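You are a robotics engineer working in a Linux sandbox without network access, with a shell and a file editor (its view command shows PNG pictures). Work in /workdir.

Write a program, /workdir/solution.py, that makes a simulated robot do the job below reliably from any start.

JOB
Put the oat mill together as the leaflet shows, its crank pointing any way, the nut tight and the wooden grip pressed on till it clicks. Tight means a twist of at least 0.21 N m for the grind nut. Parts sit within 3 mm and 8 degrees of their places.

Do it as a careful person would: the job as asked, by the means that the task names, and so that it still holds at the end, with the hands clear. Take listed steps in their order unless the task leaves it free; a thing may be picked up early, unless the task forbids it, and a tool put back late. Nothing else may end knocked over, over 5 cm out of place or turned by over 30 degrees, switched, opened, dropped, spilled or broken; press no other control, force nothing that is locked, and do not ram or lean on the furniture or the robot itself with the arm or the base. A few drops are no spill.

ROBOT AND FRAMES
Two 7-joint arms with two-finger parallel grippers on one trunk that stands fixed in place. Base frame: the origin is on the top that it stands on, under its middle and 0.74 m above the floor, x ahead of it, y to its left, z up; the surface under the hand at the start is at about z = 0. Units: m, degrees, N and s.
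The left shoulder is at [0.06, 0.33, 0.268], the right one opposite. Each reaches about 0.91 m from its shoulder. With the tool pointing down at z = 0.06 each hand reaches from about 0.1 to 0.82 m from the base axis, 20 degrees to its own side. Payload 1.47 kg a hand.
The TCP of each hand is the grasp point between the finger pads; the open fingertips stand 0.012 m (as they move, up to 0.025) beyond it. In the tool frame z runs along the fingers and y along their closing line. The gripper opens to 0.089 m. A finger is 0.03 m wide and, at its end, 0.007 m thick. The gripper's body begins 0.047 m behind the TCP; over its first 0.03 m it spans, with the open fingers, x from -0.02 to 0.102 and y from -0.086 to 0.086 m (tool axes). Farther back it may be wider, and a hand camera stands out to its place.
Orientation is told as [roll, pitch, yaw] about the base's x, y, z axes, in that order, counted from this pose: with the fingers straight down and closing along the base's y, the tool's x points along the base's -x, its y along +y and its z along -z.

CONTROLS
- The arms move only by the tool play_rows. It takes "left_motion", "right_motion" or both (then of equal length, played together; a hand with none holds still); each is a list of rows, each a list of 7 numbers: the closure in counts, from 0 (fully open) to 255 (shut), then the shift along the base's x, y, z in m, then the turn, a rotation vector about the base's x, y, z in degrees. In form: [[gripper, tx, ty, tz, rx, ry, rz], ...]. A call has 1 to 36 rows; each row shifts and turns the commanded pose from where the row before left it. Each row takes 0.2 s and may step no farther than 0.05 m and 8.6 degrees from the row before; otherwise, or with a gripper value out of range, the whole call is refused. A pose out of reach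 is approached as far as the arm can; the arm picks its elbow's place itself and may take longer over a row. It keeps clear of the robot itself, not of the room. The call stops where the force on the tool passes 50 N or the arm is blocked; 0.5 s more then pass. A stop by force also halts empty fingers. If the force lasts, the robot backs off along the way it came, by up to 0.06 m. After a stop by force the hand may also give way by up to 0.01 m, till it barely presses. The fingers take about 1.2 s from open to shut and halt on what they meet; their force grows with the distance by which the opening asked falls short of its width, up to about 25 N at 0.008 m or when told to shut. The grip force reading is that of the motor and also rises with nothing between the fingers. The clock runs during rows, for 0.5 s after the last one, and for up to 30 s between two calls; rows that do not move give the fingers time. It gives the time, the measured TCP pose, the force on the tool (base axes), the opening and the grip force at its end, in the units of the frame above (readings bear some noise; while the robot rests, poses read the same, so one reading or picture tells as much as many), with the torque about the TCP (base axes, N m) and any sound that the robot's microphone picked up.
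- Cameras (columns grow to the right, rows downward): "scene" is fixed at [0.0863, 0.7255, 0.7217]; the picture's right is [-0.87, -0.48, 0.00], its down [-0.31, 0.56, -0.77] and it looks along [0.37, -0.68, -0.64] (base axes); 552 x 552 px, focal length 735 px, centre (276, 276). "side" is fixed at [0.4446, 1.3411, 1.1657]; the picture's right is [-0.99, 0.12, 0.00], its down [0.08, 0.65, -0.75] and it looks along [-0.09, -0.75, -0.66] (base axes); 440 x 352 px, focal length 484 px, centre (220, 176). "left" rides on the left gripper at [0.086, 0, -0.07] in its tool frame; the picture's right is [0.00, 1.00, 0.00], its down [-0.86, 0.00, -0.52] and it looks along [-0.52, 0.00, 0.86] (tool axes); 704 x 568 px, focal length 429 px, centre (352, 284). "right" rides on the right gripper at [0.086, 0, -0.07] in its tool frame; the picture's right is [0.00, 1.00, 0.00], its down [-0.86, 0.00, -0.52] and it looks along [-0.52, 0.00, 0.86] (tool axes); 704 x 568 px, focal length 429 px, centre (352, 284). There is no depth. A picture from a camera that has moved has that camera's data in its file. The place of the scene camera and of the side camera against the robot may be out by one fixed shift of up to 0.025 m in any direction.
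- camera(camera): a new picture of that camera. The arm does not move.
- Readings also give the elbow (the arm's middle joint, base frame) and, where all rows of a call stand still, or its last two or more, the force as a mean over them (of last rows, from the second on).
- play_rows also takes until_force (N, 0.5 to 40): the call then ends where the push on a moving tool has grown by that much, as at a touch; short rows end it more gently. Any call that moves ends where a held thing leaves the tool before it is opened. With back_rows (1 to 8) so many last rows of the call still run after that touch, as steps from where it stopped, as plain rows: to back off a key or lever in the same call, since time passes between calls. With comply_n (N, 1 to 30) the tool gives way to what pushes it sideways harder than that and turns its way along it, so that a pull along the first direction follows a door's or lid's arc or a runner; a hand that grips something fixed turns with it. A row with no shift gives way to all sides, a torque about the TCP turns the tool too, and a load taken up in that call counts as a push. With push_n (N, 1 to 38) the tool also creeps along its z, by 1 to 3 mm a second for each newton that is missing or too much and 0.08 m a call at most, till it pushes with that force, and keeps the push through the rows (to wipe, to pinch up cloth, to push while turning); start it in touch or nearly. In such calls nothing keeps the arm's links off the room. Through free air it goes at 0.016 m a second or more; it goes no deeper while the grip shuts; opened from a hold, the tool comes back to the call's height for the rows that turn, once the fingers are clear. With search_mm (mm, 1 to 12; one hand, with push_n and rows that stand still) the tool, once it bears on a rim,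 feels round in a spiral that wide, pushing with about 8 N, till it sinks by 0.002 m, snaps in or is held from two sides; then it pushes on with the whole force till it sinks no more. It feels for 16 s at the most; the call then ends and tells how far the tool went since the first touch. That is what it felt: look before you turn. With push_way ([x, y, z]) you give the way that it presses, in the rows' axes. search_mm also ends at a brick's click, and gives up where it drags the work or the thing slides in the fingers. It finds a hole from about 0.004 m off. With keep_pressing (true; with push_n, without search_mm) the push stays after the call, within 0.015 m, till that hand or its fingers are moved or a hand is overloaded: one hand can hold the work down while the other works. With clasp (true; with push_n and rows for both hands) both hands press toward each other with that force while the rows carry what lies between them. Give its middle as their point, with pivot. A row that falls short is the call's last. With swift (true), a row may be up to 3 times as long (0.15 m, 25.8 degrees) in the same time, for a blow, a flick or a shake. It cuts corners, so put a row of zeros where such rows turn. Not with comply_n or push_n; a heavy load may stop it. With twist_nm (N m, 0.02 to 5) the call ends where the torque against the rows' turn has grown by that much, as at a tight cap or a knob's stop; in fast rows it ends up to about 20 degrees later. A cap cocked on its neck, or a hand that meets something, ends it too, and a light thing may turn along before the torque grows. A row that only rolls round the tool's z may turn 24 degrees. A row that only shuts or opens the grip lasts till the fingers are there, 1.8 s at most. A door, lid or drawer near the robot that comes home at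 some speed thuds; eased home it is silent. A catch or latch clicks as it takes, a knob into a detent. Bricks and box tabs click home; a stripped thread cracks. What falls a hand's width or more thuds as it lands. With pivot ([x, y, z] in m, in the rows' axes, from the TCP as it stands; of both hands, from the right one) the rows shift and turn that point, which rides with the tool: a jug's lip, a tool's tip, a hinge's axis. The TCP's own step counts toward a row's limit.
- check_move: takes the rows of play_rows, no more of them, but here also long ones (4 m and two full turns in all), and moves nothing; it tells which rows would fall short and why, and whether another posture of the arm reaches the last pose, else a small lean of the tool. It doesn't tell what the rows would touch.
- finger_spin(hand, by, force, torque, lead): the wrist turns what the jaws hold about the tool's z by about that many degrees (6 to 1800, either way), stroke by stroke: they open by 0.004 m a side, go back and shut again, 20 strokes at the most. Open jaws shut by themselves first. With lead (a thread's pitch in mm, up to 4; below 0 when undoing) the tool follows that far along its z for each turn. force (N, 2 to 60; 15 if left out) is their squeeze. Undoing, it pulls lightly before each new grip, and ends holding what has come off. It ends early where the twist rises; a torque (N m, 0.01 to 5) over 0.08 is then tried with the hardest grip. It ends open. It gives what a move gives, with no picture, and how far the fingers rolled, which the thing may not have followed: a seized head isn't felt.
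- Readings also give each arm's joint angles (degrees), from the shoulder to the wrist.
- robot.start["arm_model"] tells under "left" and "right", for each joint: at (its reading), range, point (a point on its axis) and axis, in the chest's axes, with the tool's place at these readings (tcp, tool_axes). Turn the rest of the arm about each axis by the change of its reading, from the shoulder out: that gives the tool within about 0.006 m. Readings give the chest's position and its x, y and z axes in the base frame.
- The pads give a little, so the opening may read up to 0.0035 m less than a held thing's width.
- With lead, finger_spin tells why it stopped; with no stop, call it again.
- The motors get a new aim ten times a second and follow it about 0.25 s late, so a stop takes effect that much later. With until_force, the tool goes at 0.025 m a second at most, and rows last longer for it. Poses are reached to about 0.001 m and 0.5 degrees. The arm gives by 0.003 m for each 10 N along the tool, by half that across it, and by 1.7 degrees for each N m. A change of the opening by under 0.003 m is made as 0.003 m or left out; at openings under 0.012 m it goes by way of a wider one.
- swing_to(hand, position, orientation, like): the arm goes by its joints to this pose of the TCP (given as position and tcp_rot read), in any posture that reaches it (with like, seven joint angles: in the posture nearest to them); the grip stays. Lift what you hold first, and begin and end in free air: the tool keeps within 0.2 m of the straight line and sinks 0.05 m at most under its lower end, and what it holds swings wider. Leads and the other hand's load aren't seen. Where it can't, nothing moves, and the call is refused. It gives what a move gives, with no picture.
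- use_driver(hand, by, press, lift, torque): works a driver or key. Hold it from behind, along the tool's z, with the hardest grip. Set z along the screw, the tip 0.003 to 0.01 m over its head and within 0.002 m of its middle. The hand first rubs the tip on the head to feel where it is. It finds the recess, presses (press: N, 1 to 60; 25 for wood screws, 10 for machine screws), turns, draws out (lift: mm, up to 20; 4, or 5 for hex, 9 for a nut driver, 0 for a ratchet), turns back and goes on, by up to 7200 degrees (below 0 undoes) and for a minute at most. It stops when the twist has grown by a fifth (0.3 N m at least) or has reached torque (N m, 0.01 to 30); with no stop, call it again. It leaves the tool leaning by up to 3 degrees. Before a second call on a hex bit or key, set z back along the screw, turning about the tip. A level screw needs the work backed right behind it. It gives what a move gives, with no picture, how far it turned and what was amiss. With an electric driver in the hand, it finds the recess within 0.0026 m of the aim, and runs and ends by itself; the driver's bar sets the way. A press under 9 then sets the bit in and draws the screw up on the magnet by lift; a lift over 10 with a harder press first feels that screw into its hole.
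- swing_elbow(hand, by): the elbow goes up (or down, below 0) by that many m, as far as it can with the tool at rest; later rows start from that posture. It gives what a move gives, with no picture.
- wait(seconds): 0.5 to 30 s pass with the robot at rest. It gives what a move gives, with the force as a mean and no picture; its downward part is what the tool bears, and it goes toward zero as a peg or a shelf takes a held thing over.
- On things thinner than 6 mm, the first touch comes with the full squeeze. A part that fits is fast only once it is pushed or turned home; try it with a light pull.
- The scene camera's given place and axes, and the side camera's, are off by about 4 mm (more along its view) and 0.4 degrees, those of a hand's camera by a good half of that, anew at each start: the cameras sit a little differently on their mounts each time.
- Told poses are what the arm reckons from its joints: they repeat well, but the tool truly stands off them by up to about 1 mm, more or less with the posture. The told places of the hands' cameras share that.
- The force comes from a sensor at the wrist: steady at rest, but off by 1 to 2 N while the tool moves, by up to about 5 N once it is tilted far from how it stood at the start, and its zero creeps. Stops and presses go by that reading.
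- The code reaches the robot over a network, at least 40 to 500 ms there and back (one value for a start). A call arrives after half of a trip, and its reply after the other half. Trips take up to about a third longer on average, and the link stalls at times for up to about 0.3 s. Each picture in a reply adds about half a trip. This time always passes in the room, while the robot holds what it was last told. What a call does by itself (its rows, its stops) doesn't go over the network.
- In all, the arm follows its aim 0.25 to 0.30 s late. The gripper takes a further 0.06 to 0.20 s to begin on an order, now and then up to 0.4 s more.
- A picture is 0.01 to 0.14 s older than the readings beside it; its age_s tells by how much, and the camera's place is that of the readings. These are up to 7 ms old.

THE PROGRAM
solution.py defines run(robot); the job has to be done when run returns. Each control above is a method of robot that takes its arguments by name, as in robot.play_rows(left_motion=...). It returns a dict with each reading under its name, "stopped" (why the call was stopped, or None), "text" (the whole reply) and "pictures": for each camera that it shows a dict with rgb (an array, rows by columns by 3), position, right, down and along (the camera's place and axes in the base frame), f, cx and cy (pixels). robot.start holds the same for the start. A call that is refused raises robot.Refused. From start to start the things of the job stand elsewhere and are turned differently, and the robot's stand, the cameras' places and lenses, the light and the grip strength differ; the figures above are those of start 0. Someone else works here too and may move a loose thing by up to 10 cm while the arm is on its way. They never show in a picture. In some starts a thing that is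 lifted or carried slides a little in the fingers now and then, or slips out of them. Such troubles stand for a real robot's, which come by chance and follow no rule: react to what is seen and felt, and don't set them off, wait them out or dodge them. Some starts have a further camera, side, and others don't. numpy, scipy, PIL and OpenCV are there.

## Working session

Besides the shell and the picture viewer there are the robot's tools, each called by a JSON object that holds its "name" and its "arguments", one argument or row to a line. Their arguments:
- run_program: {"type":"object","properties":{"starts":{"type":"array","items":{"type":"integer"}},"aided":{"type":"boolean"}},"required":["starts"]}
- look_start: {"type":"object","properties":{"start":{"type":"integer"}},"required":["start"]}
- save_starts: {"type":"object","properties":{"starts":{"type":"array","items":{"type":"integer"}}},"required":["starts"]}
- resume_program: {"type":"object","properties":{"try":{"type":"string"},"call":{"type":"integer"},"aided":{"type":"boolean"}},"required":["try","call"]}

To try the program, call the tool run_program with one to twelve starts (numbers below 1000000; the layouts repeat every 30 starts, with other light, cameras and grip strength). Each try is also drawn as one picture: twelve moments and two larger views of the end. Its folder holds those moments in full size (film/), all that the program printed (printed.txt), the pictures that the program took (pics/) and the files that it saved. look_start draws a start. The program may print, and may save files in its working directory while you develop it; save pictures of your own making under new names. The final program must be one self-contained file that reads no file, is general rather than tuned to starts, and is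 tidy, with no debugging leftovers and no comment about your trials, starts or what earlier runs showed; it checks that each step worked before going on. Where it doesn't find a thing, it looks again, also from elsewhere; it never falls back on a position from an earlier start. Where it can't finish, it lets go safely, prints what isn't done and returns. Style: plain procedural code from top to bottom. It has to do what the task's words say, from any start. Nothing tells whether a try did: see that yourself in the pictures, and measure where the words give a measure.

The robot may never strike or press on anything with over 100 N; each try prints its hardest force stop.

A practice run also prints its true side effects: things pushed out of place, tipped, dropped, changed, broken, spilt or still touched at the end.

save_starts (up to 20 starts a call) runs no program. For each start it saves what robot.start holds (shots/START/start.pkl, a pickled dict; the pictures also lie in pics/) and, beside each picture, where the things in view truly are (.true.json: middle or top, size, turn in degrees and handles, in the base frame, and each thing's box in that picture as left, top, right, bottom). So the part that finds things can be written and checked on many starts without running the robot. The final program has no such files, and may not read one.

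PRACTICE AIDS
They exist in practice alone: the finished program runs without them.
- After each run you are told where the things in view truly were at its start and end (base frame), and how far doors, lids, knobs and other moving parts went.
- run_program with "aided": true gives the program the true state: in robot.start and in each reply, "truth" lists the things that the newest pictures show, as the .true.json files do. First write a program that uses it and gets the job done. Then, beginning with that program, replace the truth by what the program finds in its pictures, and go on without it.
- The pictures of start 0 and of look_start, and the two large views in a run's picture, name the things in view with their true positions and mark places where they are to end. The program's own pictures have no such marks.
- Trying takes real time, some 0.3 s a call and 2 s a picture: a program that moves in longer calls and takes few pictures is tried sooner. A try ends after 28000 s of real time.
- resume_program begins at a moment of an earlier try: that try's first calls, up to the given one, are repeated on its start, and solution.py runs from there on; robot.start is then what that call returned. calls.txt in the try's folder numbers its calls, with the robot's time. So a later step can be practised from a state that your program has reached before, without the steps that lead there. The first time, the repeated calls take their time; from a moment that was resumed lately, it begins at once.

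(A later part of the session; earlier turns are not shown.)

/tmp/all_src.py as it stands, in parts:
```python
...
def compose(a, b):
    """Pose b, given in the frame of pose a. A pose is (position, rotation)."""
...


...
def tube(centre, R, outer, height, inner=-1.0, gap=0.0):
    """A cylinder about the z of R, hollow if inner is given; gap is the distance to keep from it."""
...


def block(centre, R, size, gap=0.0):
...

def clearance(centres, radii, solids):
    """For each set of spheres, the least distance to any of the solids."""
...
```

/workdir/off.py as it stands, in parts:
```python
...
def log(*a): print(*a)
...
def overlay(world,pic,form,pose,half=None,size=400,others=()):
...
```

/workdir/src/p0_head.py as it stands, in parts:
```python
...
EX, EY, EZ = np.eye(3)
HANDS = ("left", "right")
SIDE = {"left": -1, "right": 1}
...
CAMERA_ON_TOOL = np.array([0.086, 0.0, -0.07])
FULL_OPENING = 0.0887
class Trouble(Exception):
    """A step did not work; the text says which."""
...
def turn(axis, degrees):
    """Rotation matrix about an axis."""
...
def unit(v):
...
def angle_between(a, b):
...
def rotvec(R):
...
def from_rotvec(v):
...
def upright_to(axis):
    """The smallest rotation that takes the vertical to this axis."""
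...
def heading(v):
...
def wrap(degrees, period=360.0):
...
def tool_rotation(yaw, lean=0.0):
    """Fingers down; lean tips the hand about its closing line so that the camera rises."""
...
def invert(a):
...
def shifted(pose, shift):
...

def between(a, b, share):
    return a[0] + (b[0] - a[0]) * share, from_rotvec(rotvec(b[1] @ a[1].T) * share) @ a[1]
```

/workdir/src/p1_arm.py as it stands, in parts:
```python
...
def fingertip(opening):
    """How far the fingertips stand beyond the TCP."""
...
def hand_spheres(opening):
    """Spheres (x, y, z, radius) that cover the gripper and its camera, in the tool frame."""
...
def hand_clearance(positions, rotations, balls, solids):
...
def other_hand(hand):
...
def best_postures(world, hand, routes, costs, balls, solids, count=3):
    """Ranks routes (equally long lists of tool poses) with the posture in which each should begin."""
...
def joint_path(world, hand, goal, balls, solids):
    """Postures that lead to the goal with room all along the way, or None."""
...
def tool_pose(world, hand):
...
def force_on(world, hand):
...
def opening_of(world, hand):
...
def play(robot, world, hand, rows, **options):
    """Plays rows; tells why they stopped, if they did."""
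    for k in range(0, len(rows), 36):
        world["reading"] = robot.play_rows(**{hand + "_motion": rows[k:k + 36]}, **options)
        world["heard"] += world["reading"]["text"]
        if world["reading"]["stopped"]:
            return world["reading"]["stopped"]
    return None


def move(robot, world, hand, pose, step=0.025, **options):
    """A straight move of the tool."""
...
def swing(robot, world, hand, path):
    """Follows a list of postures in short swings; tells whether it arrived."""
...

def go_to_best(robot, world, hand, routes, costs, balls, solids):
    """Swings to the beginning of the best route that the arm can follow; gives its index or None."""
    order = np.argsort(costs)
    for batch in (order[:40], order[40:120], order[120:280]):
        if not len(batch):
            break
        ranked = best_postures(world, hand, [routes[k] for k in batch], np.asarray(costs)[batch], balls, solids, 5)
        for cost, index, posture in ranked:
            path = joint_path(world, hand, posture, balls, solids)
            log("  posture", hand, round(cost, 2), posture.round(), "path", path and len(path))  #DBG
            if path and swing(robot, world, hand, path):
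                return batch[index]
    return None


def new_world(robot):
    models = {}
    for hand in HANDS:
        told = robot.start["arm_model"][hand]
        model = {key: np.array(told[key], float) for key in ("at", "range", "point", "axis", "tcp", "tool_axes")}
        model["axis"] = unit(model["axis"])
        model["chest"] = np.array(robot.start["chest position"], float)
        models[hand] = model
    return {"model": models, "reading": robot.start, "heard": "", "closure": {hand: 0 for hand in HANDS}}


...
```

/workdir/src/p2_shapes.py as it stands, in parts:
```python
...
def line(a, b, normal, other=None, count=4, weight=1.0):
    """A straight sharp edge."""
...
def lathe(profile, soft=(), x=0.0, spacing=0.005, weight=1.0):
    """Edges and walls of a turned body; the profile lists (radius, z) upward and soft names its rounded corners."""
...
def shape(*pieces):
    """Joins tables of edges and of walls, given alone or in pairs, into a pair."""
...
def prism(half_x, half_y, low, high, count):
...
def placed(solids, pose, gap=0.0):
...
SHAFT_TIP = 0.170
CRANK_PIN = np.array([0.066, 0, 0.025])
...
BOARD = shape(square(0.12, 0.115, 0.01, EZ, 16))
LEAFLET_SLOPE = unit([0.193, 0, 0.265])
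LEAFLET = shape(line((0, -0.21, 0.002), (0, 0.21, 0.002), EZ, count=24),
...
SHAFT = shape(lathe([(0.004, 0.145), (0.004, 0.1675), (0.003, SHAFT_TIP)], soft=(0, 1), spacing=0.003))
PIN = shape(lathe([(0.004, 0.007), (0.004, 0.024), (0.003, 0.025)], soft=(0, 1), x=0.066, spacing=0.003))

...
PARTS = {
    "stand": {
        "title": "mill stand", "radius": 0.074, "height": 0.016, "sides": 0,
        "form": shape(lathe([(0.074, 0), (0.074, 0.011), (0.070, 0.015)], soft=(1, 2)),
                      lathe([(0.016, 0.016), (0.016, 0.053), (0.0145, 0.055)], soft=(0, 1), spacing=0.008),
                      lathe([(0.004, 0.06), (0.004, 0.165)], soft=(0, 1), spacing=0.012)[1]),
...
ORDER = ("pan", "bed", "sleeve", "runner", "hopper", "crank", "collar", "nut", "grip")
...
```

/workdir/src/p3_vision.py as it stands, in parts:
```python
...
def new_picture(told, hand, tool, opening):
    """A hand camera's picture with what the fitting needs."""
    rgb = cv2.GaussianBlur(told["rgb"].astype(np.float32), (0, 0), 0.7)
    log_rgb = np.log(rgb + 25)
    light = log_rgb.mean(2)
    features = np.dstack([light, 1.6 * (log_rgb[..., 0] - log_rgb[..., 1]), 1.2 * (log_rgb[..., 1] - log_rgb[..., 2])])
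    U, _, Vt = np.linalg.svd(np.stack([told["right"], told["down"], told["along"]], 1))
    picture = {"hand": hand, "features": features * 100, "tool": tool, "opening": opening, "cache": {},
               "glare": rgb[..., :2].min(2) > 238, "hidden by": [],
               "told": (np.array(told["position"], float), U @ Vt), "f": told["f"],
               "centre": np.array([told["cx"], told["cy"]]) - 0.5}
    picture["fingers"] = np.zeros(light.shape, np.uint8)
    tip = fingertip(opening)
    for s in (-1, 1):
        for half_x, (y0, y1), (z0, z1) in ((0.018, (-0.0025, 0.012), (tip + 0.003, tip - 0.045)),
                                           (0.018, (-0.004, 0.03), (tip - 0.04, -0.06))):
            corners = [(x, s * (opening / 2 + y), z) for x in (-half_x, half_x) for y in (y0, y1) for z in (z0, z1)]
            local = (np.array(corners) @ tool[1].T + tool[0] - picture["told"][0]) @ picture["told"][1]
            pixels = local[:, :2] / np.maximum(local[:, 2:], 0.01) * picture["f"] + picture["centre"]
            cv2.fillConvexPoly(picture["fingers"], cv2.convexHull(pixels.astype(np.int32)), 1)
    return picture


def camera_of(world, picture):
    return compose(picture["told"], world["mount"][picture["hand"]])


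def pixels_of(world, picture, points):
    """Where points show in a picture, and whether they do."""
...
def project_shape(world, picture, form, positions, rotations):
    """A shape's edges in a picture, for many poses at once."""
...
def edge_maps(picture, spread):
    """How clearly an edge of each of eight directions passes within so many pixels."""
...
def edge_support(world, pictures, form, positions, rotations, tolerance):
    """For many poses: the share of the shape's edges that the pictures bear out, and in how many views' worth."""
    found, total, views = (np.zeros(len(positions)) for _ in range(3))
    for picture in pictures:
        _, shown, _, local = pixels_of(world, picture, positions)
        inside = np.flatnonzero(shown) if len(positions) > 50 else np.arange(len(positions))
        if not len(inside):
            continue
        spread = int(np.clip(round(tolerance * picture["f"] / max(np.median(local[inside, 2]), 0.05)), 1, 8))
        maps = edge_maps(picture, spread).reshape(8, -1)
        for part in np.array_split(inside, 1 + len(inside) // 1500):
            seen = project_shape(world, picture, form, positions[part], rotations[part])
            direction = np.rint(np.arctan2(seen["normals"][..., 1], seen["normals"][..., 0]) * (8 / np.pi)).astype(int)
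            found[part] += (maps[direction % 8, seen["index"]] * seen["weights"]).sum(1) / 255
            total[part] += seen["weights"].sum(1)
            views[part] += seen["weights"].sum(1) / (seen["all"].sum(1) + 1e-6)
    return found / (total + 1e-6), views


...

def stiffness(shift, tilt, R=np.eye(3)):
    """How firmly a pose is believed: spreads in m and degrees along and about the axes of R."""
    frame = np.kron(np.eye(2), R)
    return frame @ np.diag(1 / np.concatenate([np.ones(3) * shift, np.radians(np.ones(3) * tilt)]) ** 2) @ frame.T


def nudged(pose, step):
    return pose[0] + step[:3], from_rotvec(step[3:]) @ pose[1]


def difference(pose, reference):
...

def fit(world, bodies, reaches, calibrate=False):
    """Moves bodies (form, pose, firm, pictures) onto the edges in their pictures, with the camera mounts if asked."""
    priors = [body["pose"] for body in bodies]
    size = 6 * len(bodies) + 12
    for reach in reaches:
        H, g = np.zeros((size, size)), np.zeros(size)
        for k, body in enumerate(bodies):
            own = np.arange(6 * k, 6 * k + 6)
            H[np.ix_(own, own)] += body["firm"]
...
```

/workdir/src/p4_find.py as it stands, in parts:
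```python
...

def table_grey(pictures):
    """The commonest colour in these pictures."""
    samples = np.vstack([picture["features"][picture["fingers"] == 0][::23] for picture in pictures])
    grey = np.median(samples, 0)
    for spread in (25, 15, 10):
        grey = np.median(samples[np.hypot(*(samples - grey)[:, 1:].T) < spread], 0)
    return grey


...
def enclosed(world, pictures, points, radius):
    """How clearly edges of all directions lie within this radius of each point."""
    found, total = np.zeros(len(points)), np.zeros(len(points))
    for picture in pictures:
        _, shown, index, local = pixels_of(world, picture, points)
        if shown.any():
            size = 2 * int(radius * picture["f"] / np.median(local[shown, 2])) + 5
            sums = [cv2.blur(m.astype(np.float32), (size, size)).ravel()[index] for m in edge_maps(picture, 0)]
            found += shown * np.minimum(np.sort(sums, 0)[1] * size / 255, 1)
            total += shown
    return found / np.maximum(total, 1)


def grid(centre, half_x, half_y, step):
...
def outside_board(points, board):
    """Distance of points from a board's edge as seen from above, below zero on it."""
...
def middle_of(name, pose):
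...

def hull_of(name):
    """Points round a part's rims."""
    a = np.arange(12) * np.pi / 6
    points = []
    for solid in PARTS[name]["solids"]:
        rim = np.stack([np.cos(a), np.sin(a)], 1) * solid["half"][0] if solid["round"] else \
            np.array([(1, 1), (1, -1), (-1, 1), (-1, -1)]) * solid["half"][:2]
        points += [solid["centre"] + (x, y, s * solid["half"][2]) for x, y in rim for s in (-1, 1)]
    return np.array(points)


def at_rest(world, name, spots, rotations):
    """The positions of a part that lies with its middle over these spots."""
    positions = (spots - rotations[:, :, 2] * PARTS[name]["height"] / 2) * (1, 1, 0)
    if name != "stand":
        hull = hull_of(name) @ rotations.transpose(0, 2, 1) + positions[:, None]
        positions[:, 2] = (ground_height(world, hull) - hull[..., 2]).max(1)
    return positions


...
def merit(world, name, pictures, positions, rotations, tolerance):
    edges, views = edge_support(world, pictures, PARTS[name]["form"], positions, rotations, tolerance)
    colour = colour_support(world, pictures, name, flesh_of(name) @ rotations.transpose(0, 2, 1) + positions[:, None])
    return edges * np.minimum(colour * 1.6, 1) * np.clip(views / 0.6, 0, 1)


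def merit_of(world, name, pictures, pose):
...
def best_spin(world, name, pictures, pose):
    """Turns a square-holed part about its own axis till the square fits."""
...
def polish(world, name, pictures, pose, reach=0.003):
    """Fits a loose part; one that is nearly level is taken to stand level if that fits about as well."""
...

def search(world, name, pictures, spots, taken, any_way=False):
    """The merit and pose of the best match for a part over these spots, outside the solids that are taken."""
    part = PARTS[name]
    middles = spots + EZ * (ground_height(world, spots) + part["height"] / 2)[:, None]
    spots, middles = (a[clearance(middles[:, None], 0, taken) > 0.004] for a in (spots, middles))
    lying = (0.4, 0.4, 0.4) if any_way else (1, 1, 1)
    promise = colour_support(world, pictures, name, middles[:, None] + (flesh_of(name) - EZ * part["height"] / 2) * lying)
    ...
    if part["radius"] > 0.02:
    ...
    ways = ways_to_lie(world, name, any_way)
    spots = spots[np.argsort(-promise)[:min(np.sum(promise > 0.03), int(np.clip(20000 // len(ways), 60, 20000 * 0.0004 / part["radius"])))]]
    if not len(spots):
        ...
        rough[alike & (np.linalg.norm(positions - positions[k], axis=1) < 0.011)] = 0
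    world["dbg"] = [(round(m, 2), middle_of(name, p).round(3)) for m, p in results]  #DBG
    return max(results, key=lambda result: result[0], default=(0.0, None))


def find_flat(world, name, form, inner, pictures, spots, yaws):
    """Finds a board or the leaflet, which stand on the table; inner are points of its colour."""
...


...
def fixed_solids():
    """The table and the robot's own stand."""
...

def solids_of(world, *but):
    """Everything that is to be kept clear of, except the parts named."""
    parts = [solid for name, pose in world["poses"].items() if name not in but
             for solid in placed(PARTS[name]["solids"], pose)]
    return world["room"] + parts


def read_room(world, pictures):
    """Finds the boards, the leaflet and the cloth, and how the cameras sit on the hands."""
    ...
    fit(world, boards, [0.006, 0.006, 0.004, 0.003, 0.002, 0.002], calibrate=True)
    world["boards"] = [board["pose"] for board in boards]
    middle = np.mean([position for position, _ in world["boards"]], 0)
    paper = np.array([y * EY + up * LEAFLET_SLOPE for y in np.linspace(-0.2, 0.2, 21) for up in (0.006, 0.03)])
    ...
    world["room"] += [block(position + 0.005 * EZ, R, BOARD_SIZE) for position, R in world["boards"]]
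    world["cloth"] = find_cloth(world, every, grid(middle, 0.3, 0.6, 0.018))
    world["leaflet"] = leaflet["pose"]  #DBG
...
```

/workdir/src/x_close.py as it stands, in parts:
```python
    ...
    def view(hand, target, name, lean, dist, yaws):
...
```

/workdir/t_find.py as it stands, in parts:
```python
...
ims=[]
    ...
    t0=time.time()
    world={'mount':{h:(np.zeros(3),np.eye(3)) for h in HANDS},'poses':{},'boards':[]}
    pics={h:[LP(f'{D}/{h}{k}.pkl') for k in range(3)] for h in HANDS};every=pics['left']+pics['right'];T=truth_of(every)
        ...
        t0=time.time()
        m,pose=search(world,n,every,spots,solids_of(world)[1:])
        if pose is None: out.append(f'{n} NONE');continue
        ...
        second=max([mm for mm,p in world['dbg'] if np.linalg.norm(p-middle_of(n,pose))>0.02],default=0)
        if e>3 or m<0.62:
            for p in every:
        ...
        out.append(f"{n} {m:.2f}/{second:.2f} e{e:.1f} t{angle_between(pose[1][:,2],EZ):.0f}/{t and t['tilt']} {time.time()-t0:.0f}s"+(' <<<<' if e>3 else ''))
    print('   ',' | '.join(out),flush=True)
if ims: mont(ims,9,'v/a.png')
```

View /workdir/v/a.png

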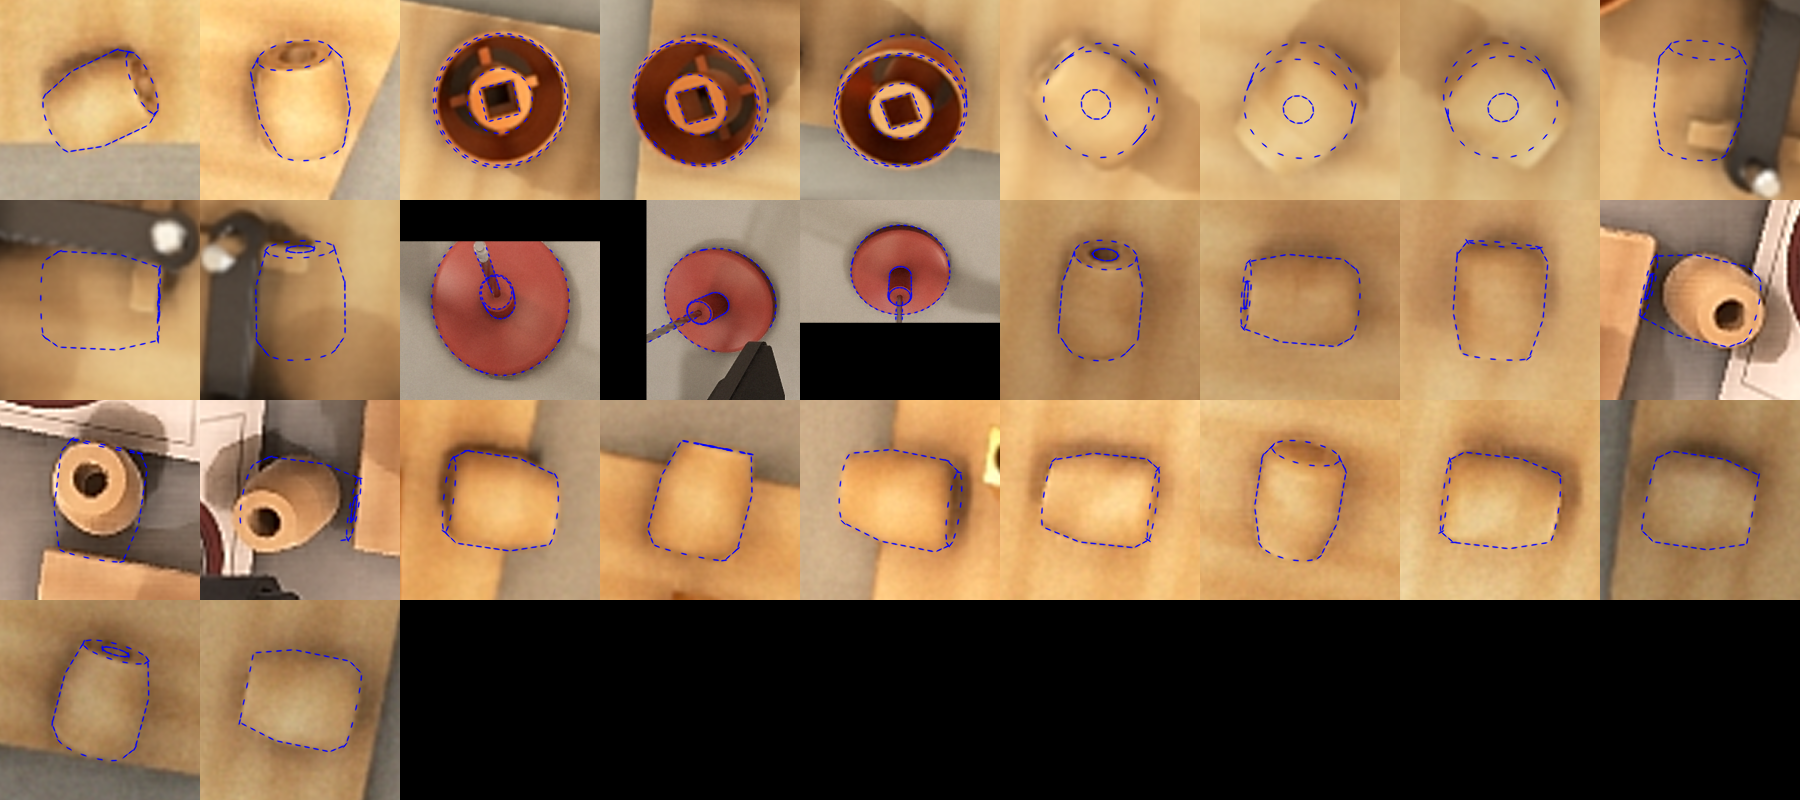

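```bash
cd /workdir && python3 - <<'E'
s=open('src/p3_vision.py').read()
s=s.replace('''    picture["fingers"] = np.zeros(light.shape, np.uint8)
''','''    picture["fingers"], picture["claimed"] = np.zeros((2, *light.shape), np.uint8)
''')
s=s.replace('''            found[part] += (maps[direction % 8, seen["index"]] * seen["weights"]).sum(1) / 255
''','''            unclaimed = 1 - picture["claimed"].ravel()[seen["index"]]
            found[part] += (maps[direction % 8, seen["index"]] * unclaimed * seen["weights"]).sum(1) / 255
''')
open('src/p3_vision.py','w').write(s)
s=open('src/p4_find.py').read()
s=s.replace('''            sums = [cv2.blur(m.astype(np.float32), (size, size)).ravel()[index] for m in edge_maps(picture, 0)]
''','''            maps = edge_maps(picture, 0) * (1 - picture["claimed"])
            sums = [cv2.blur(m.astype(np.float32), (size, size)).ravel()[index] for m in maps]
''')
a=s.index('def hull_of');b=s.index('def at_rest')
s=s[:a]+'''def rims_of(solid):
    """Points round a solid's top and bottom rim."""
    a = np.arange(12) * np.pi / 6
    rim = np.stack([np.cos(a), np.sin(a)], 1) * solid["half"][0] if solid["round"] else \\
        np.array([(1, 1), (1, -1), (-1, 1), (-1, -1)]) * solid["half"][:2]
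    return solid["centre"] + np.array([(x, y, s * solid["half"][2]) for x, y in rim for s in (-1, 1)]) @ solid["R"].T


def hull_of(name):
    return np.vstack([rims_of(solid) for solid in PARTS[name]["solids"]])


def claim(world, pictures, solids):
    """Marks where these solids show, so that their edges are not taken for those of something else."""
    for picture in pictures:
        picture["claimed"][:] = 0
        for solid in solids:
            pixels, _, _, local = pixels_of(world, picture, rims_of(solid))
            if local[:, 2].min() > 0.02:
                hull = cv2.convexHull(np.rint(pixels).astype(np.int32))
                cv2.fillConvexPoly(picture["claimed"], hull, 1)
                cv2.polylines(picture["claimed"], [hull], True, 1, 4)


'''+s[b:]
s=s.replace('''def search(world, name, pictures, spots, taken, any_way=False):
    """The merit and pose of the best match for a part over these spots, outside the solids that are taken."""
    part = PARTS[name]
''','''def search(world, name, pictures, spots, any_way=False):
    """The merit and pose of the best match for a part over these spots."""
    part = PARTS[name]
    others = part_solids(world, name) + world["holders"] * (name not in ("crank", "sleeve"))
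    claim(world, pictures, others * (not any_way))
    taken = world["room"] + others + world["false leads"].get(name, [])
''')
s=s.replace("clearance(middles[:, None], 0, taken) > 0.004","clearance(middles[:, None], 0, taken) > 0.002")
s=s.replace("int(np.clip(20000 // len(ways), 60, 20000 * 0.0004 / part[\"radius\"]))","int(np.clip(60000 // len(ways), 80, 24 / part[\"radius\"]))")
s=s.replace('''    world["dbg"] = [(round''','''    claim(world, pictures, [])
    world["dbg"] = [(round''')
s=s.replace('''def solids_of(world, *but):
    """Everything that is to be kept clear of, except the parts named."""
    parts = [solid for name, pose in world["poses"].items() if name not in but
             for solid in placed(PARTS[name]["solids"], pose)]
    return world["room"] + parts
''','''def part_solids(world, *but):
    return [solid for name, pose in world["poses"].items() if name not in but
            for solid in placed(PARTS[name]["solids"], pose)]


def solids_of(world, *but):
    """Everything that is to be kept clear of, except the parts named."""
    return world["room"] + world["holders"] + part_solids(world, *but)
''')
s=s.replace('''    world["cloth"] = find''','''    world["holders"] = placed(HOLDERS, world["boards"][1])
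    world["cloth"] = find''')
open('src/p4_find.py','w').write(s)
s=open('src/p2_shapes.py').read()
s=s.replace('''LEAFLET_SLOPE =''','''HOLDERS = [block((0.075, y, 0.015), np.eye(3), (0.041, 0.009, 0.01)) for y in (0.08, 0.024)] + [
    tube((0.075, -0.07, 0.018), np.eye(3), 0.004, 0.016)]
LEAFLET_SLOPE =''',1)
open('src/p2_shapes.py','w').write(s)
s=open('t_find.py').read()
s=s.replace("spots,solids_of(world)[1:])","spots)").replace("'boards':[]}","'boards':[],'false leads':{}}").replace("        if e>3 or","        if e>10: print(t,pose)\n        if e>3 or")
s=s.replace("    print('   '","""    if '33' in D:
        for p in pics['right']: ims.append(overlay(world,p,PARTS['crank']['form'],world['poses']['crank'],size=200,others=[(shape(prism(0.0205,0.0045,0.01,0.02,3)),compose(world['boards'][1],(np.array([0.075,y,0]),np.eye(3)))) for y in (0.08,0.024)]))
    print('   '""")
open('t_find.py','w').write(s)
E
python3 t_find.py
```

```text
runs/006_start12 True 1.4s [array([-1.8, -1.4, -3.5]), array([-0.7,  1.6, -0.9])] leaflet [0.001 0.097] 60
{'name': 'black crank', 'centre': [0.418, -0.074, 0.033], 'size': [0.09, 0.032, 0.025], 'yaw': -90.0, 'tilt': 0, 'foot_top_z': [0.02, 0.045]} (array([ 0.4174, -0.044 ,  0.02  ]), array([[ 1.    ,  0.0042, -0.    ],
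       [-0.0042,  1.    ,  0.    ],
       [ 0.    , -0.    ,  1.    ]]))
    stand 0.84/0.22 e1.6 t0/0 1s | pan 0.85/0.00 e0.5 t0/0 1s | hopper 0.95/0.00 e0.8 t0/0 2s | runner 0.93/0.39 e1.2 t0/0 1s | bed 0.95/0.57 e1.0 t0/0 1s | crank 0.76/0.32 e41.3 t0/0 10s <<<< | sleeve 0.83/0.33 e0.7 t0/0 1s | nut 0.78/0.35 e1.0 t9/0 1s | collar 0.83/0.47 e1.4 t0/0 1s | grip 0.83/0.00 e1.3 t90/90 4s
runs/006_start23 True 1.3s [array([0.5, 2.4, 1.8]), array([ 0.4,  2.5, -5.3])] leaflet [-0.001 -0.231] 78
    stand 0.84/0.19 e1.8 t0/0 1s | pan 0.81/0.00 e0.7 t0/0 1s | hopper 0.92/0.00 e1.7 t0/0 2s | runner 0.85/0.00 e1.6 t10/11 1s | bed 0.82/0.46 e0.5 t0/0 1s | crank 0.76/0.29 e2.2 t0/0 8s | sleeve 0.87/0.30 e2.8 t0/0 1s | nut 0.86/0.39 e1.7 t0/0 1s | collar 0.81/0.42 e2.4 t0/0 1s | grip 0.58/0.00 e3.4 t94/90 3s <<<<
runs/007_start20 True 1.3s [array([ 0.4, -0.8, -7.2]), array([-0.4,  0.7, -1.5])] leaflet [ 0.001 -0.   ] 67
    stand 0.79/0.19 e2.5 t1/0 1s | pan 0.84/0.25 e1.1 t0/0 1s | hopper 0.86/0.00 e3.6 t11/0 2s <<<< | runner 0.90/0.61 e0.8 t0/0 1s | bed 0.94/0.00 e1.0 t0/0 1s | crank 0.74/0.32 e1.0 t0/0 10s | sleeve 0.84/0.25 e1.1 t0/0 1s | nut 0.65/0.39 e1.4 t17/16 1s | collar 0.92/0.42 e1.5 t0/0 1s | grip 0.51/0.00 e1.6 t69/90 4s
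runs/008_start30 True 1.5s [array([-0.5, -1.2, -1.5]), array([ 0.2,  3. , -4.3])] leaflet [ 0.002 -0.001] 68
    stand 0.89/0.00 e1.2 t0/0 1s | pan 0.79/0.00 e1.1 t0/0 1s | hopper 0.92/0.00 e1.4 t0/0 2s | runner 0.85/0.64 e1.4 t11/11 1s | bed 0.95/0.24 e1.1 t0/0 1s | crank 0.74/0.33 e1.5 t0/0 10s | sleeve 0.85/0.28 e1.8 t0/0 1s | nut 0.71/0.44 e1.8 t45/44 1s | collar 0.92/0.52 e1.1 t0/0 1s | grip 0.80/0.00 e1.3 t83/82 4s
runs/008_start31 True 1.4s [array([-0.2, -1.8,  1.2]), array([0.1, 0.5, 2. ])] leaflet [ 0.001 -0.006] 66
    stand 0.82/0.00 e2.0 t1/0 1s | pan 0.77/0.00 e1.1 t0/0 1s | hopper 0.93/0.00 e0.6 t0/0 2s | runner 0.87/0.00 e0.1 t0/0 1s | bed 0.89/0.00 e0.5 t0/0 1s | crank 0.76/0.31 e0.6 t0/0 10s | sleeve 0.84/0.31 e0.5 t0/0 1s | nut 0.86/0.53 e1.2 t0/0 1s | collar 0.78/0.52 e1.6 t0/0 1s | grip 0.77/0.00 e1.9 t54/131 3s
runs/008_start33 True 1.3s [array([ 1.3,  0.3, -2.9]), array([ 0.3,  0.5, -1.6])] leaflet [0.001 0.001] 64
    stand 0.80/0.00 e3.5 t0/0 1s <<<< | pan 0.78/0.00 e2.2 t8/9 1s | hopper 0.95/0.00 e1.8 t0/0 2s | runner 0.86/0.36 e0.8 t0/0 1s | bed 0.78/0.00 e1.0 t16/16 1s | crank 0.77/0.33 e1.2 t0/0 9s | sleeve 0.87/0.31 e0.7 t0/0 1s | nut 0.69/0.35 e1.5 t12/15 1s | collar 0.83/0.42 e2.7 t0/0 1s | grip 0.53/0.00 e1.6 t91/90 4s
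runs/008_start34 True 1.4s [array([ 0. ,  1.1, -1. ]), array([ 1.3,  1.5, -4.1])] leaflet [0.001 0.002] 63
    stand 0.88/0.21 e1.9 t0/0 1s | pan 0.77/0.00 e0.8 t0/0 1s | hopper 0.92/0.00 e1.0 t0/0 2s | runner 0.88/0.47 e0.3 t0/0 1s | bed 0.92/0.00 e0.7 t0/0 1s | crank 0.76/0.37 e1.0 t0/0 9s | sleeve 0.87/0.38 e0.7 t0/0 1s | nut 0.83/0.49 e0.8 t0/0 1s | collar 0.81/0.40 e1.2 t8/0 1s | grip 0.79/0.00 e1.3 t180/180 3s
runs/008_start38 True 1.3s [array([-1.3, -0.5, -6.2]), array([ 1. ,  0.2, -3.8])] leaflet [ 0.   -0.01] 41
    stand 0.85/0.21 e2.3 t0/0 1s | pan 0.80/0.00 e2.9 t0/0 1s | hopper 0.92/0.00 e1.4 t0/0 2s | runner 0.90/0.42 e1.9 t0/0 1s | bed 0.85/0.35 e1.7 t0/0 1s | crank 0.76/0.28 e1.1 t0/0 8s | sleeve 0.82/0.30 e1.1 t0/0 1s | nut 0.83/0.36 e1.5 t0/0 1s | collar 0.68/0.42 e1.5 t41/40 1s | grip 0.61/0.00 e1.4 t88/90 3s
runs/008_start45 True 1.3s [array([-2. ,  0.8,  2.3]), array([-0.6,  1.2, -0.8])] leaflet [0.002 0.   ] 67
    stand 0.88/0.00 e0.9 t0/0 1s | pan 0.84/0.00 e0.5 t0/0 1s | hopper 0.90/0.00 e0.8 t28/26 2s | runner 0.87/0.71 e1.1 t0/0 1s | bed 0.94/0.35 e0.4 t0/0 1s | crank 0.77/0.31 e0.9 t0/0 10s | sleeve 0.83/0.30 e1.1 t0/0 1s | nut 0.88/0.45 e0.9 t0/0 1s | collar 0.71/0.53 e0.8 t47/48 1s | grip 0.81/0.00 e1.1 t92/90 4s
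runs/008_start51 True 1.4s [array([0.3, 0.6, 3.1]), array([ 0.1, -0.5, -4.7])] leaflet [ 0.001 -0.002] 62
    stand 0.89/0.21 e1.3 t0/0 1s | pan 0.81/0.00 e1.2 t10/10 1s | hopper 0.92/0.00 e0.2 t0/0 2s | runner 0.91/0.44 e0.9 t0/0 1s | bed 0.80/0.31 e1.6 t0/0 1s | crank 0.77/0.30 e0.5 t0/0 9s | sleeve 0.86/0.36 e0.8 t0/0 1s | nut 0.86/0.38 e1.2 t0/0 1s | collar 0.83/0.38 e1.5 t0/0 1s | grip 0.57/0.00 e1.3 t90/90 4s
runs/008_start59 True 1.4s [array([ 2.9, -1.8, -3. ]), array([ 0.6, -0.5,  0. ])] leaflet [ 0.002 -0.002] 62
    stand 0.85/0.00 e1.4 t0/0 1s | pan 0.81/0.00 e1.0 t0/0 1s | hopper 0.94/0.00 e1.9 t0/0 2s | runner 0.95/0.39 e0.6 t0/0 1s | bed 0.84/0.32 e0.8 t0/0 1s | crank 0.77/0.30 e1.9 t0/0 8s | sleeve 0.85/0.35 e2.2 t0/0 1s | nut 0.64/0.34 e2.2 t53/54 1s | collar 0.85/0.50 e1.5 t14/0 1s | grip 0.49/0.34 e1.9 t89/90 4s
```

View /workdir/v/a.png

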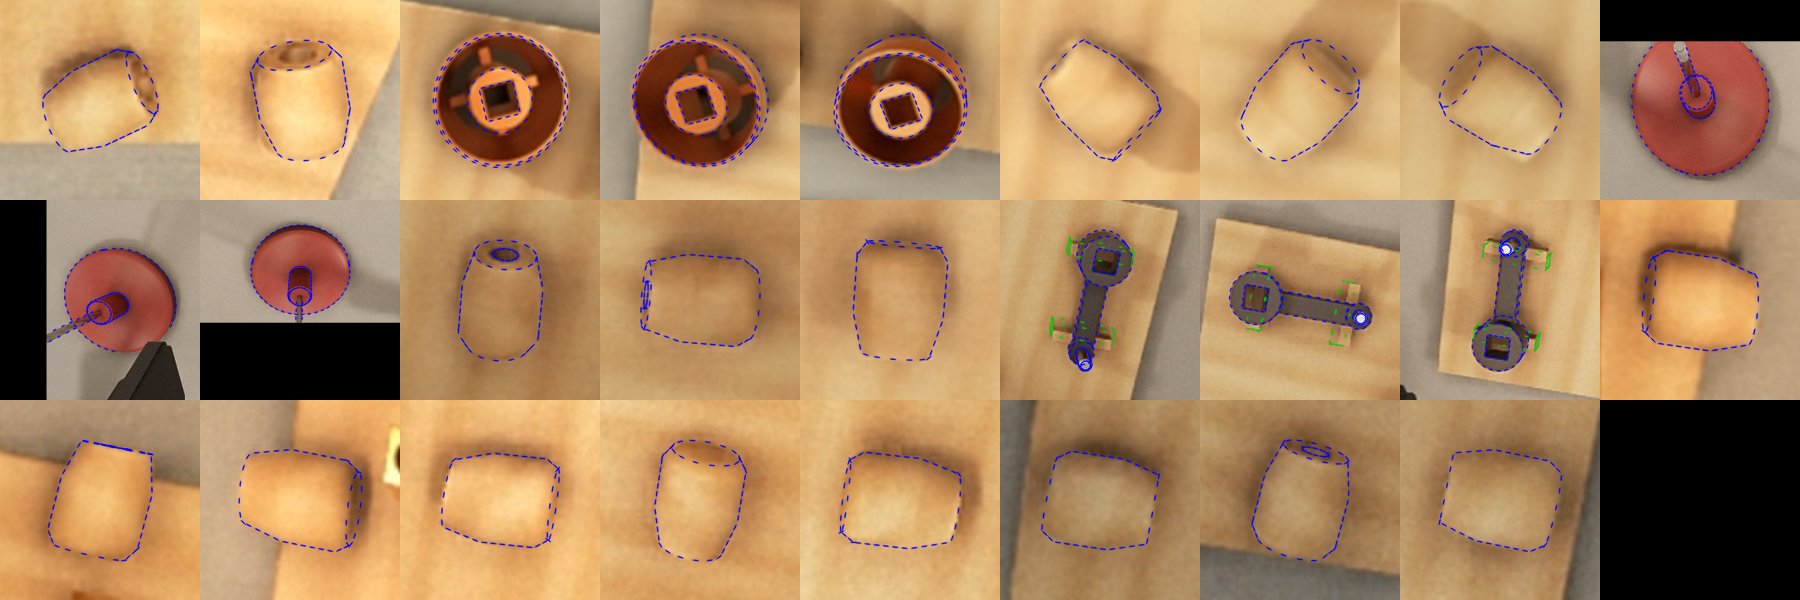

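```bash
cd /workdir && python3 - <<'E'
s=open('src/p2_shapes.py').read()
s=s.replace("for y in (0.08, 0.024)]","for y in (0.08, 0.021)]")
open('src/p2_shapes.py','w').write(s)
s=open('src/p4_find.py').read()
s=s.replace("return edges * np.minimum(colour * 1.6, 1) * np.clip(views / 0.6, 0, 1)","return edges * np.minimum(colour * 1.6, 1) * np.interp(views, (0, 0.5, min(len(pictures), 2)), (0, 0.8, 1))")
s=s.replace("int(np.clip(60000 // len(ways), 80, 24 / part[\"radius\"]))","int(np.clip(60000 // len(ways) // (1 + 5 * (name == \"crank\")), 80, 24 / part[\"radius\"]))")
open('src/p4_find.py','w').write(s)

s=open('src/p1_arm.py').read()
a=s.index('def go_to_best');b=s.index('def new_world')
s=s[:a]+'''def plan(world, hand, routes, costs, balls, solids):
    """The best route that the arm can reach and follow, as (cost, index, postures that lead to it), or None."""
    order, ranked = np.argsort(costs), []
    for batch in np.split(order[:330], (30, 90, 190)):
        if len(batch) and not (len(ranked) > 2 and ranked[0][0] < costs[batch[0]] + 1.0):
            found = best_postures(world, hand, [routes[k] for k in batch], np.asarray(costs)[batch], balls, solids, 4)
            ranked = sorted(ranked + [(cost, batch[k], posture) for cost, k, posture in found], key=lambda r: r[0])
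    for cost, index, posture in ranked[:6]:
        path = joint_path(world, hand, posture, balls, solids)
        log("  posture", hand, round(cost, 2), round(costs[index], 2), posture.round(), "path", path and len(path))  #DBG
        if path:
            return cost, index, path
    return None


def settle(robot, world, hand, pose, step=0.025):
    """A straight move that is repeated till the tool reads exactly there."""
    for _ in range(4):
        stop = move(robot, world, hand, pose, step)
        miss = difference(tool_pose(world, hand), pose)
        log("    settle", miss[:3] * 1000, np.degrees(miss[3:]), stop)  #DBG
        if stop or np.linalg.norm(miss[:3]) < 0.0002 and np.linalg.norm(miss[3:]) < 0.003:
            break
    return stop


def set_fingers(robot, world, hand, opening):
    world["closure"][hand] = int(np.clip(round(255 * (1 - opening / FULL_OPENING)), 0, 255))
    play(robot, world, hand, [[world["closure"][hand], 0, 0, 0, 0, 0, 0]])
    log("    fingers", opening, world["closure"][hand], opening_of(world, hand))  #DBG


'''+s[b:]
s=s.replace('''    return {"model": models, "reading": robot.start, "heard": "", "closure": {hand: 0 for hand in HANDS}}
''','''    return {"model": models, "reading": robot.start, "heard": "", "closure": {hand: 0 for hand in HANDS},
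            "mount": {hand: (np.zeros(3), np.eye(3)) for hand in HANDS}, "boards": [], "poses": {}, "mill": ["stand"],
            "false leads": {}, "evidence": [], "parked": set(), "held": None}
''')
s=s.replace('''        world["heard"] += world["reading"]["text"]
        if world["reading"]["stopped"]:
            return''','''        world["heard"] += world["reading"]["text"]
        raw(world, rows[k], len(rows), options)  #DBG
        if world["reading"]["stopped"]:
            return''')
s=s.replace('''            world["heard"] += world["reading"]["text"]
            if world["reading"]["stopped"] or''','''            world["heard"] += world["reading"]["text"]
            raw(world, "swing")  #DBG
            if world["reading"]["stopped"] or''')
s+='''def raw(world, *a):  #DBG
    print("-----", *a, "\\n" + world["reading"]["text"][:1500], file=open("raw.txt", "a"))  #DBG


'''
open('src/p1_arm.py','w').write(s)

s=open('src/p3_vision.py').read()
a=s.index('def nudged');b=s.index('def fit(')
blk=s[a:b];s=s[:a]+s[b:]
s=s.replace('''def camera_of(''','''def take_picture(robot, world, hand):
    told = robot.camera(camera=hand)["pictures"][hand]
    picture = new_picture(told, hand, tool_pose(world, hand), opening_of(world, hand))
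    world["shots"] = world.get("shots", 0) + 1; picture["id"] = world["shots"]; picture["raw"] = told["rgb"]  #DBG
    pickle.dump(dict(told, rgb=cv2.imencode(".png", told["rgb"])[1], hand=hand, tool=picture["tool"], opening=picture["opening"], world={k: v for k, v in world.items() if k not in ("evidence", "reading", "heard", "survey")}), open("s%03d.pkl" % world["shots"], "wb"))  #DBG
    log("  picture", world["shots"], hand, "t", world["reading"]["t"])  #DBG
    return picture


def show(world, pictures, form, pose, title):  #DBG
    for pic in pictures:  #DBG
        s = project_shape(world, pic, form, pose[0][None], pose[1][None]); px = s["pixels"][0][s["all"][0] > 0]  #DBG
        lo, hi = px.min(0), px.max(0); c = (lo + hi) / 2; half = min(max(hi - lo) / 2 * 1.25 + 12, 400); k = 150 / half  #DBG
        M = np.array([[k, 0, -k * (c[0] - half)], [0, k, -k * (c[1] - half)]])  #DBG
        im = cv2.warpAffine(pic["raw"][:, :, ::-1], M, (300, 300), flags=cv2.INTER_CUBIC)  #DBG
        for p, w, n in zip(s["pixels"][0], s["weights"][0], s["normals"][0]):  #DBG
            q = M @ [*p, 1]; t = np.array([n[1], -n[0]]) * 2.5  #DBG
            if w > 0.05: cv2.line(im, tuple(((q - t) * 16).astype(int).tolist()), tuple(((q + t) * 16).astype(int).tolist()), (255, 0, 0), 1, cv2.LINE_AA, 4)  #DBG
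        cv2.imwrite("o%03d_%s.jpg" % (pic["id"], title), im)  #DBG


def camera_of(''',1)
open('src/p3_vision.py','w').write(s)
s=open('src/p0_head.py').read()
s=s.replace('''def between(a, b, share):
    return a[0] + (b[0] - a[0]) * share, from_rotvec(rotvec(b[1] @ a[1].T) * share) @ a[1]


''',blk)
open('src/p0_head.py','w').write(s)
E
tail -20 src/p0_head.py
cat > src/p5_handle.py <<'E'
# ---------------------------------------------------------------- looking round

OPEN_HAND = hand_spheres(FULL_OPENING)
SURVEY_VIEWS = ((0.33, -0.14, -90), (0.44, -0.28, 180), (0.33, -0.40, 90))


def go(robot, world, hand, routes, costs, balls, solids):
    """Swings to the beginning of the best route; gives its index, or None if there is none."""
    for _ in range(2):
        planned = plan(world, hand, routes, costs, balls, solids)
        if planned is None:
            return None
        world["parked"].discard(hand)
        if swing(robot, world, hand, planned[2]):
            return planned[1]
        check_hold(world)
    return None


def go_to_view(robot, world, hand, x, y, yaw, solids, height=0.42):
    """Puts the hand's camera over this place, looking down; y and yaw count as for the right hand."""
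    rotations = [tool_rotation(SIDE[hand] * (yaw + off), 18) for off in (0, -10, 10, -25, 25)]
    routes = [[(np.array([x, SIDE[hand] * y, height]) - R @ CAMERA_ON_TOOL, R)] for R in rotations]
    return go(robot, world, hand, routes, np.array([0, 0, 0, 0.5, 0.5]), OPEN_HAND, solids) is not None


def park(robot, world, hand):
    """Takes an empty hand up and to its own side."""
    if hand not in world["parked"]:
        if world["closure"][hand]:
            set_fingers(robot, world, hand, FULL_OPENING)
        if go_to_view(robot, world, hand, *SURVEY_VIEWS[2], solids_of(world)):
            world["parked"].add(hand)


def survey(robot, world, hand, solids, aside=0.0):
    """Pictures of this hand's half of the table from three sides."""
    pictures = []
    for x, y, yaw in SURVEY_VIEWS:
        if go_to_view(robot, world, hand, x - abs(aside), y + aside, yaw, solids):
            pictures.append(take_picture(robot, world, hand))
    world["parked"].add(hand)
    return pictures


def table_spots(world):
    middle = np.mean([position for position, _ in world["boards"]], 0)
    return grid((0.33, middle[1]), 0.28, 0.56, 0.004)


def look_round(robot, world):
    """Finds the room, the stand and the parts."""
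    unknown_room = fixed_solids() + [
        block((0.3, 0, 0.09), np.eye(3), (2, 2, 0.18)), block((0.75, 0, 0.1), np.eye(3), (0.35, 2, 0.36)),
        block((0.3, -1.0, 0.5), np.eye(3), (3, 1, 2)), block((1.15, 0, 0.5), np.eye(3), (1, 3, 2)),
        block((0.9, 0, 1.2), np.eye(3), (1, 3, 1))]
    pictures = {hand: [] for hand in HANDS}
    for aside in (0.0, 0.05):
        for hand in HANDS:
            pictures[hand] += survey(robot, world, hand, unknown_room, aside)
        if all(pictures.values()) and read_room(world, pictures):
            break
    else:
        raise Trouble("the parts boards are not found")
    every = pictures["left"] + pictures["right"]
    for name in ("stand", "pan", "hopper", "runner", "bed", "crank", "sleeve", "nut", "collar", "grip"):
        score, pose = search(world, name, every, table_spots(world))
        log("survey", name, world["dbg"][:3], pose and pose[0], pose and pose[1][:, 2])  #DBG
        if score > FAINT:
            world["poses"][name] = pose
            note_evidence(world, name, every, score)
    calibrate(world)
    if "stand" not in world["poses"]:
        find_again(robot, world, "stand")


def note_evidence(world, name, pictures, score):
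    """Keeps clear pictures of a part that stands level, for working out how the cameras sit."""
    pose = world["poses"][name]
    if score > 0.7 and pose[1][2, 2] > 0.9999 and len(world["evidence"]) < 22:
        world["evidence"].append({"form": PARTS[name]["form"], "pose": pose, "pictures": pictures,
                                  "firm": stiffness((0.005, 0.005, 0.0001), (0.02, 0.02, 4))})


def calibrate(world):
    fit(world, world["evidence"], [0.002, 0.0015, 0.001], calibrate=True)
    for body in world["evidence"]:
        for picture in body["pictures"]:
            picture["cache"].clear()
    log("  mounts", [(world["mount"][h][0] * 1000, np.degrees(rotvec(world["mount"][h][1]))) for h in HANDS])  #DBG


def search_any_way(world, name, pictures, spots):
    """Looks for a part lying as usual, then on the shaft, then tumbled."""
    best = search(world, name, pictures, spots)
    if name != "stand" and "stand" in world["poses"]:
        best = max(best, search_shaft(world, name, pictures), key=lambda result: result[0])
    if best[0] < 0.62:
        score, pose = search(world, name, pictures, spots, any_way=True)
        best = max(best, (score - 0.06, pose), key=lambda result: result[0])
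    return best


def find_again(robot, world, name):
    """Surveys the table anew for a part that is not where it was."""
    last = world["poses"].pop(name, None)
    first = "left" if (last[0][1] > 0 if last else name in ("pan", "bed", "runner")) else "right"
    best = (0.0, None)
    for aside in (0.0, 0.06):
        for hand in (first, other_hand(first)):
            park(robot, world, other_hand(hand))
            pictures = survey(robot, world, hand, solids_of(world) + [block((0.3, 0, 0), np.eye(3), (2, 2, 0.2))], aside)
            best = max(best, search_any_way(world, name, pictures, table_spots(world)), key=lambda result: result[0])
            log("find again", name, hand, best)  #DBG
            if best[0] > 0.55:
                break
        if best[0] > FAINT:
            world["poses"][name] = best[1]
            return
    raise Trouble("the %s is not found" % PARTS[name]["title"])


def look_at(world, name, pictures):
    """Brings a loose part's pose up to date from close pictures; tells how well it fits."""
    known = world["poses"][name]
    for picture in pictures:
        picture["hidden by"] = []
    if on_shaft(world, name):
        score, pose = search_shaft(world, name, pictures)
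    else:
        score, pose = polish(world, name, pictures, known)
        if score < 0.7:
            near = search(world, name, pictures, grid(middle_of(name, known), 0.012, 0.012, 0.003))
            score, pose = max((score, pose), near, key=lambda result: result[0])
    if score < 0.5:
        wide = search_any_way(world, name, pictures, grid(middle_of(name, known), 0.13, 0.13, 0.004))
        score, pose = max((score, pose), wide, key=lambda result: result[0])
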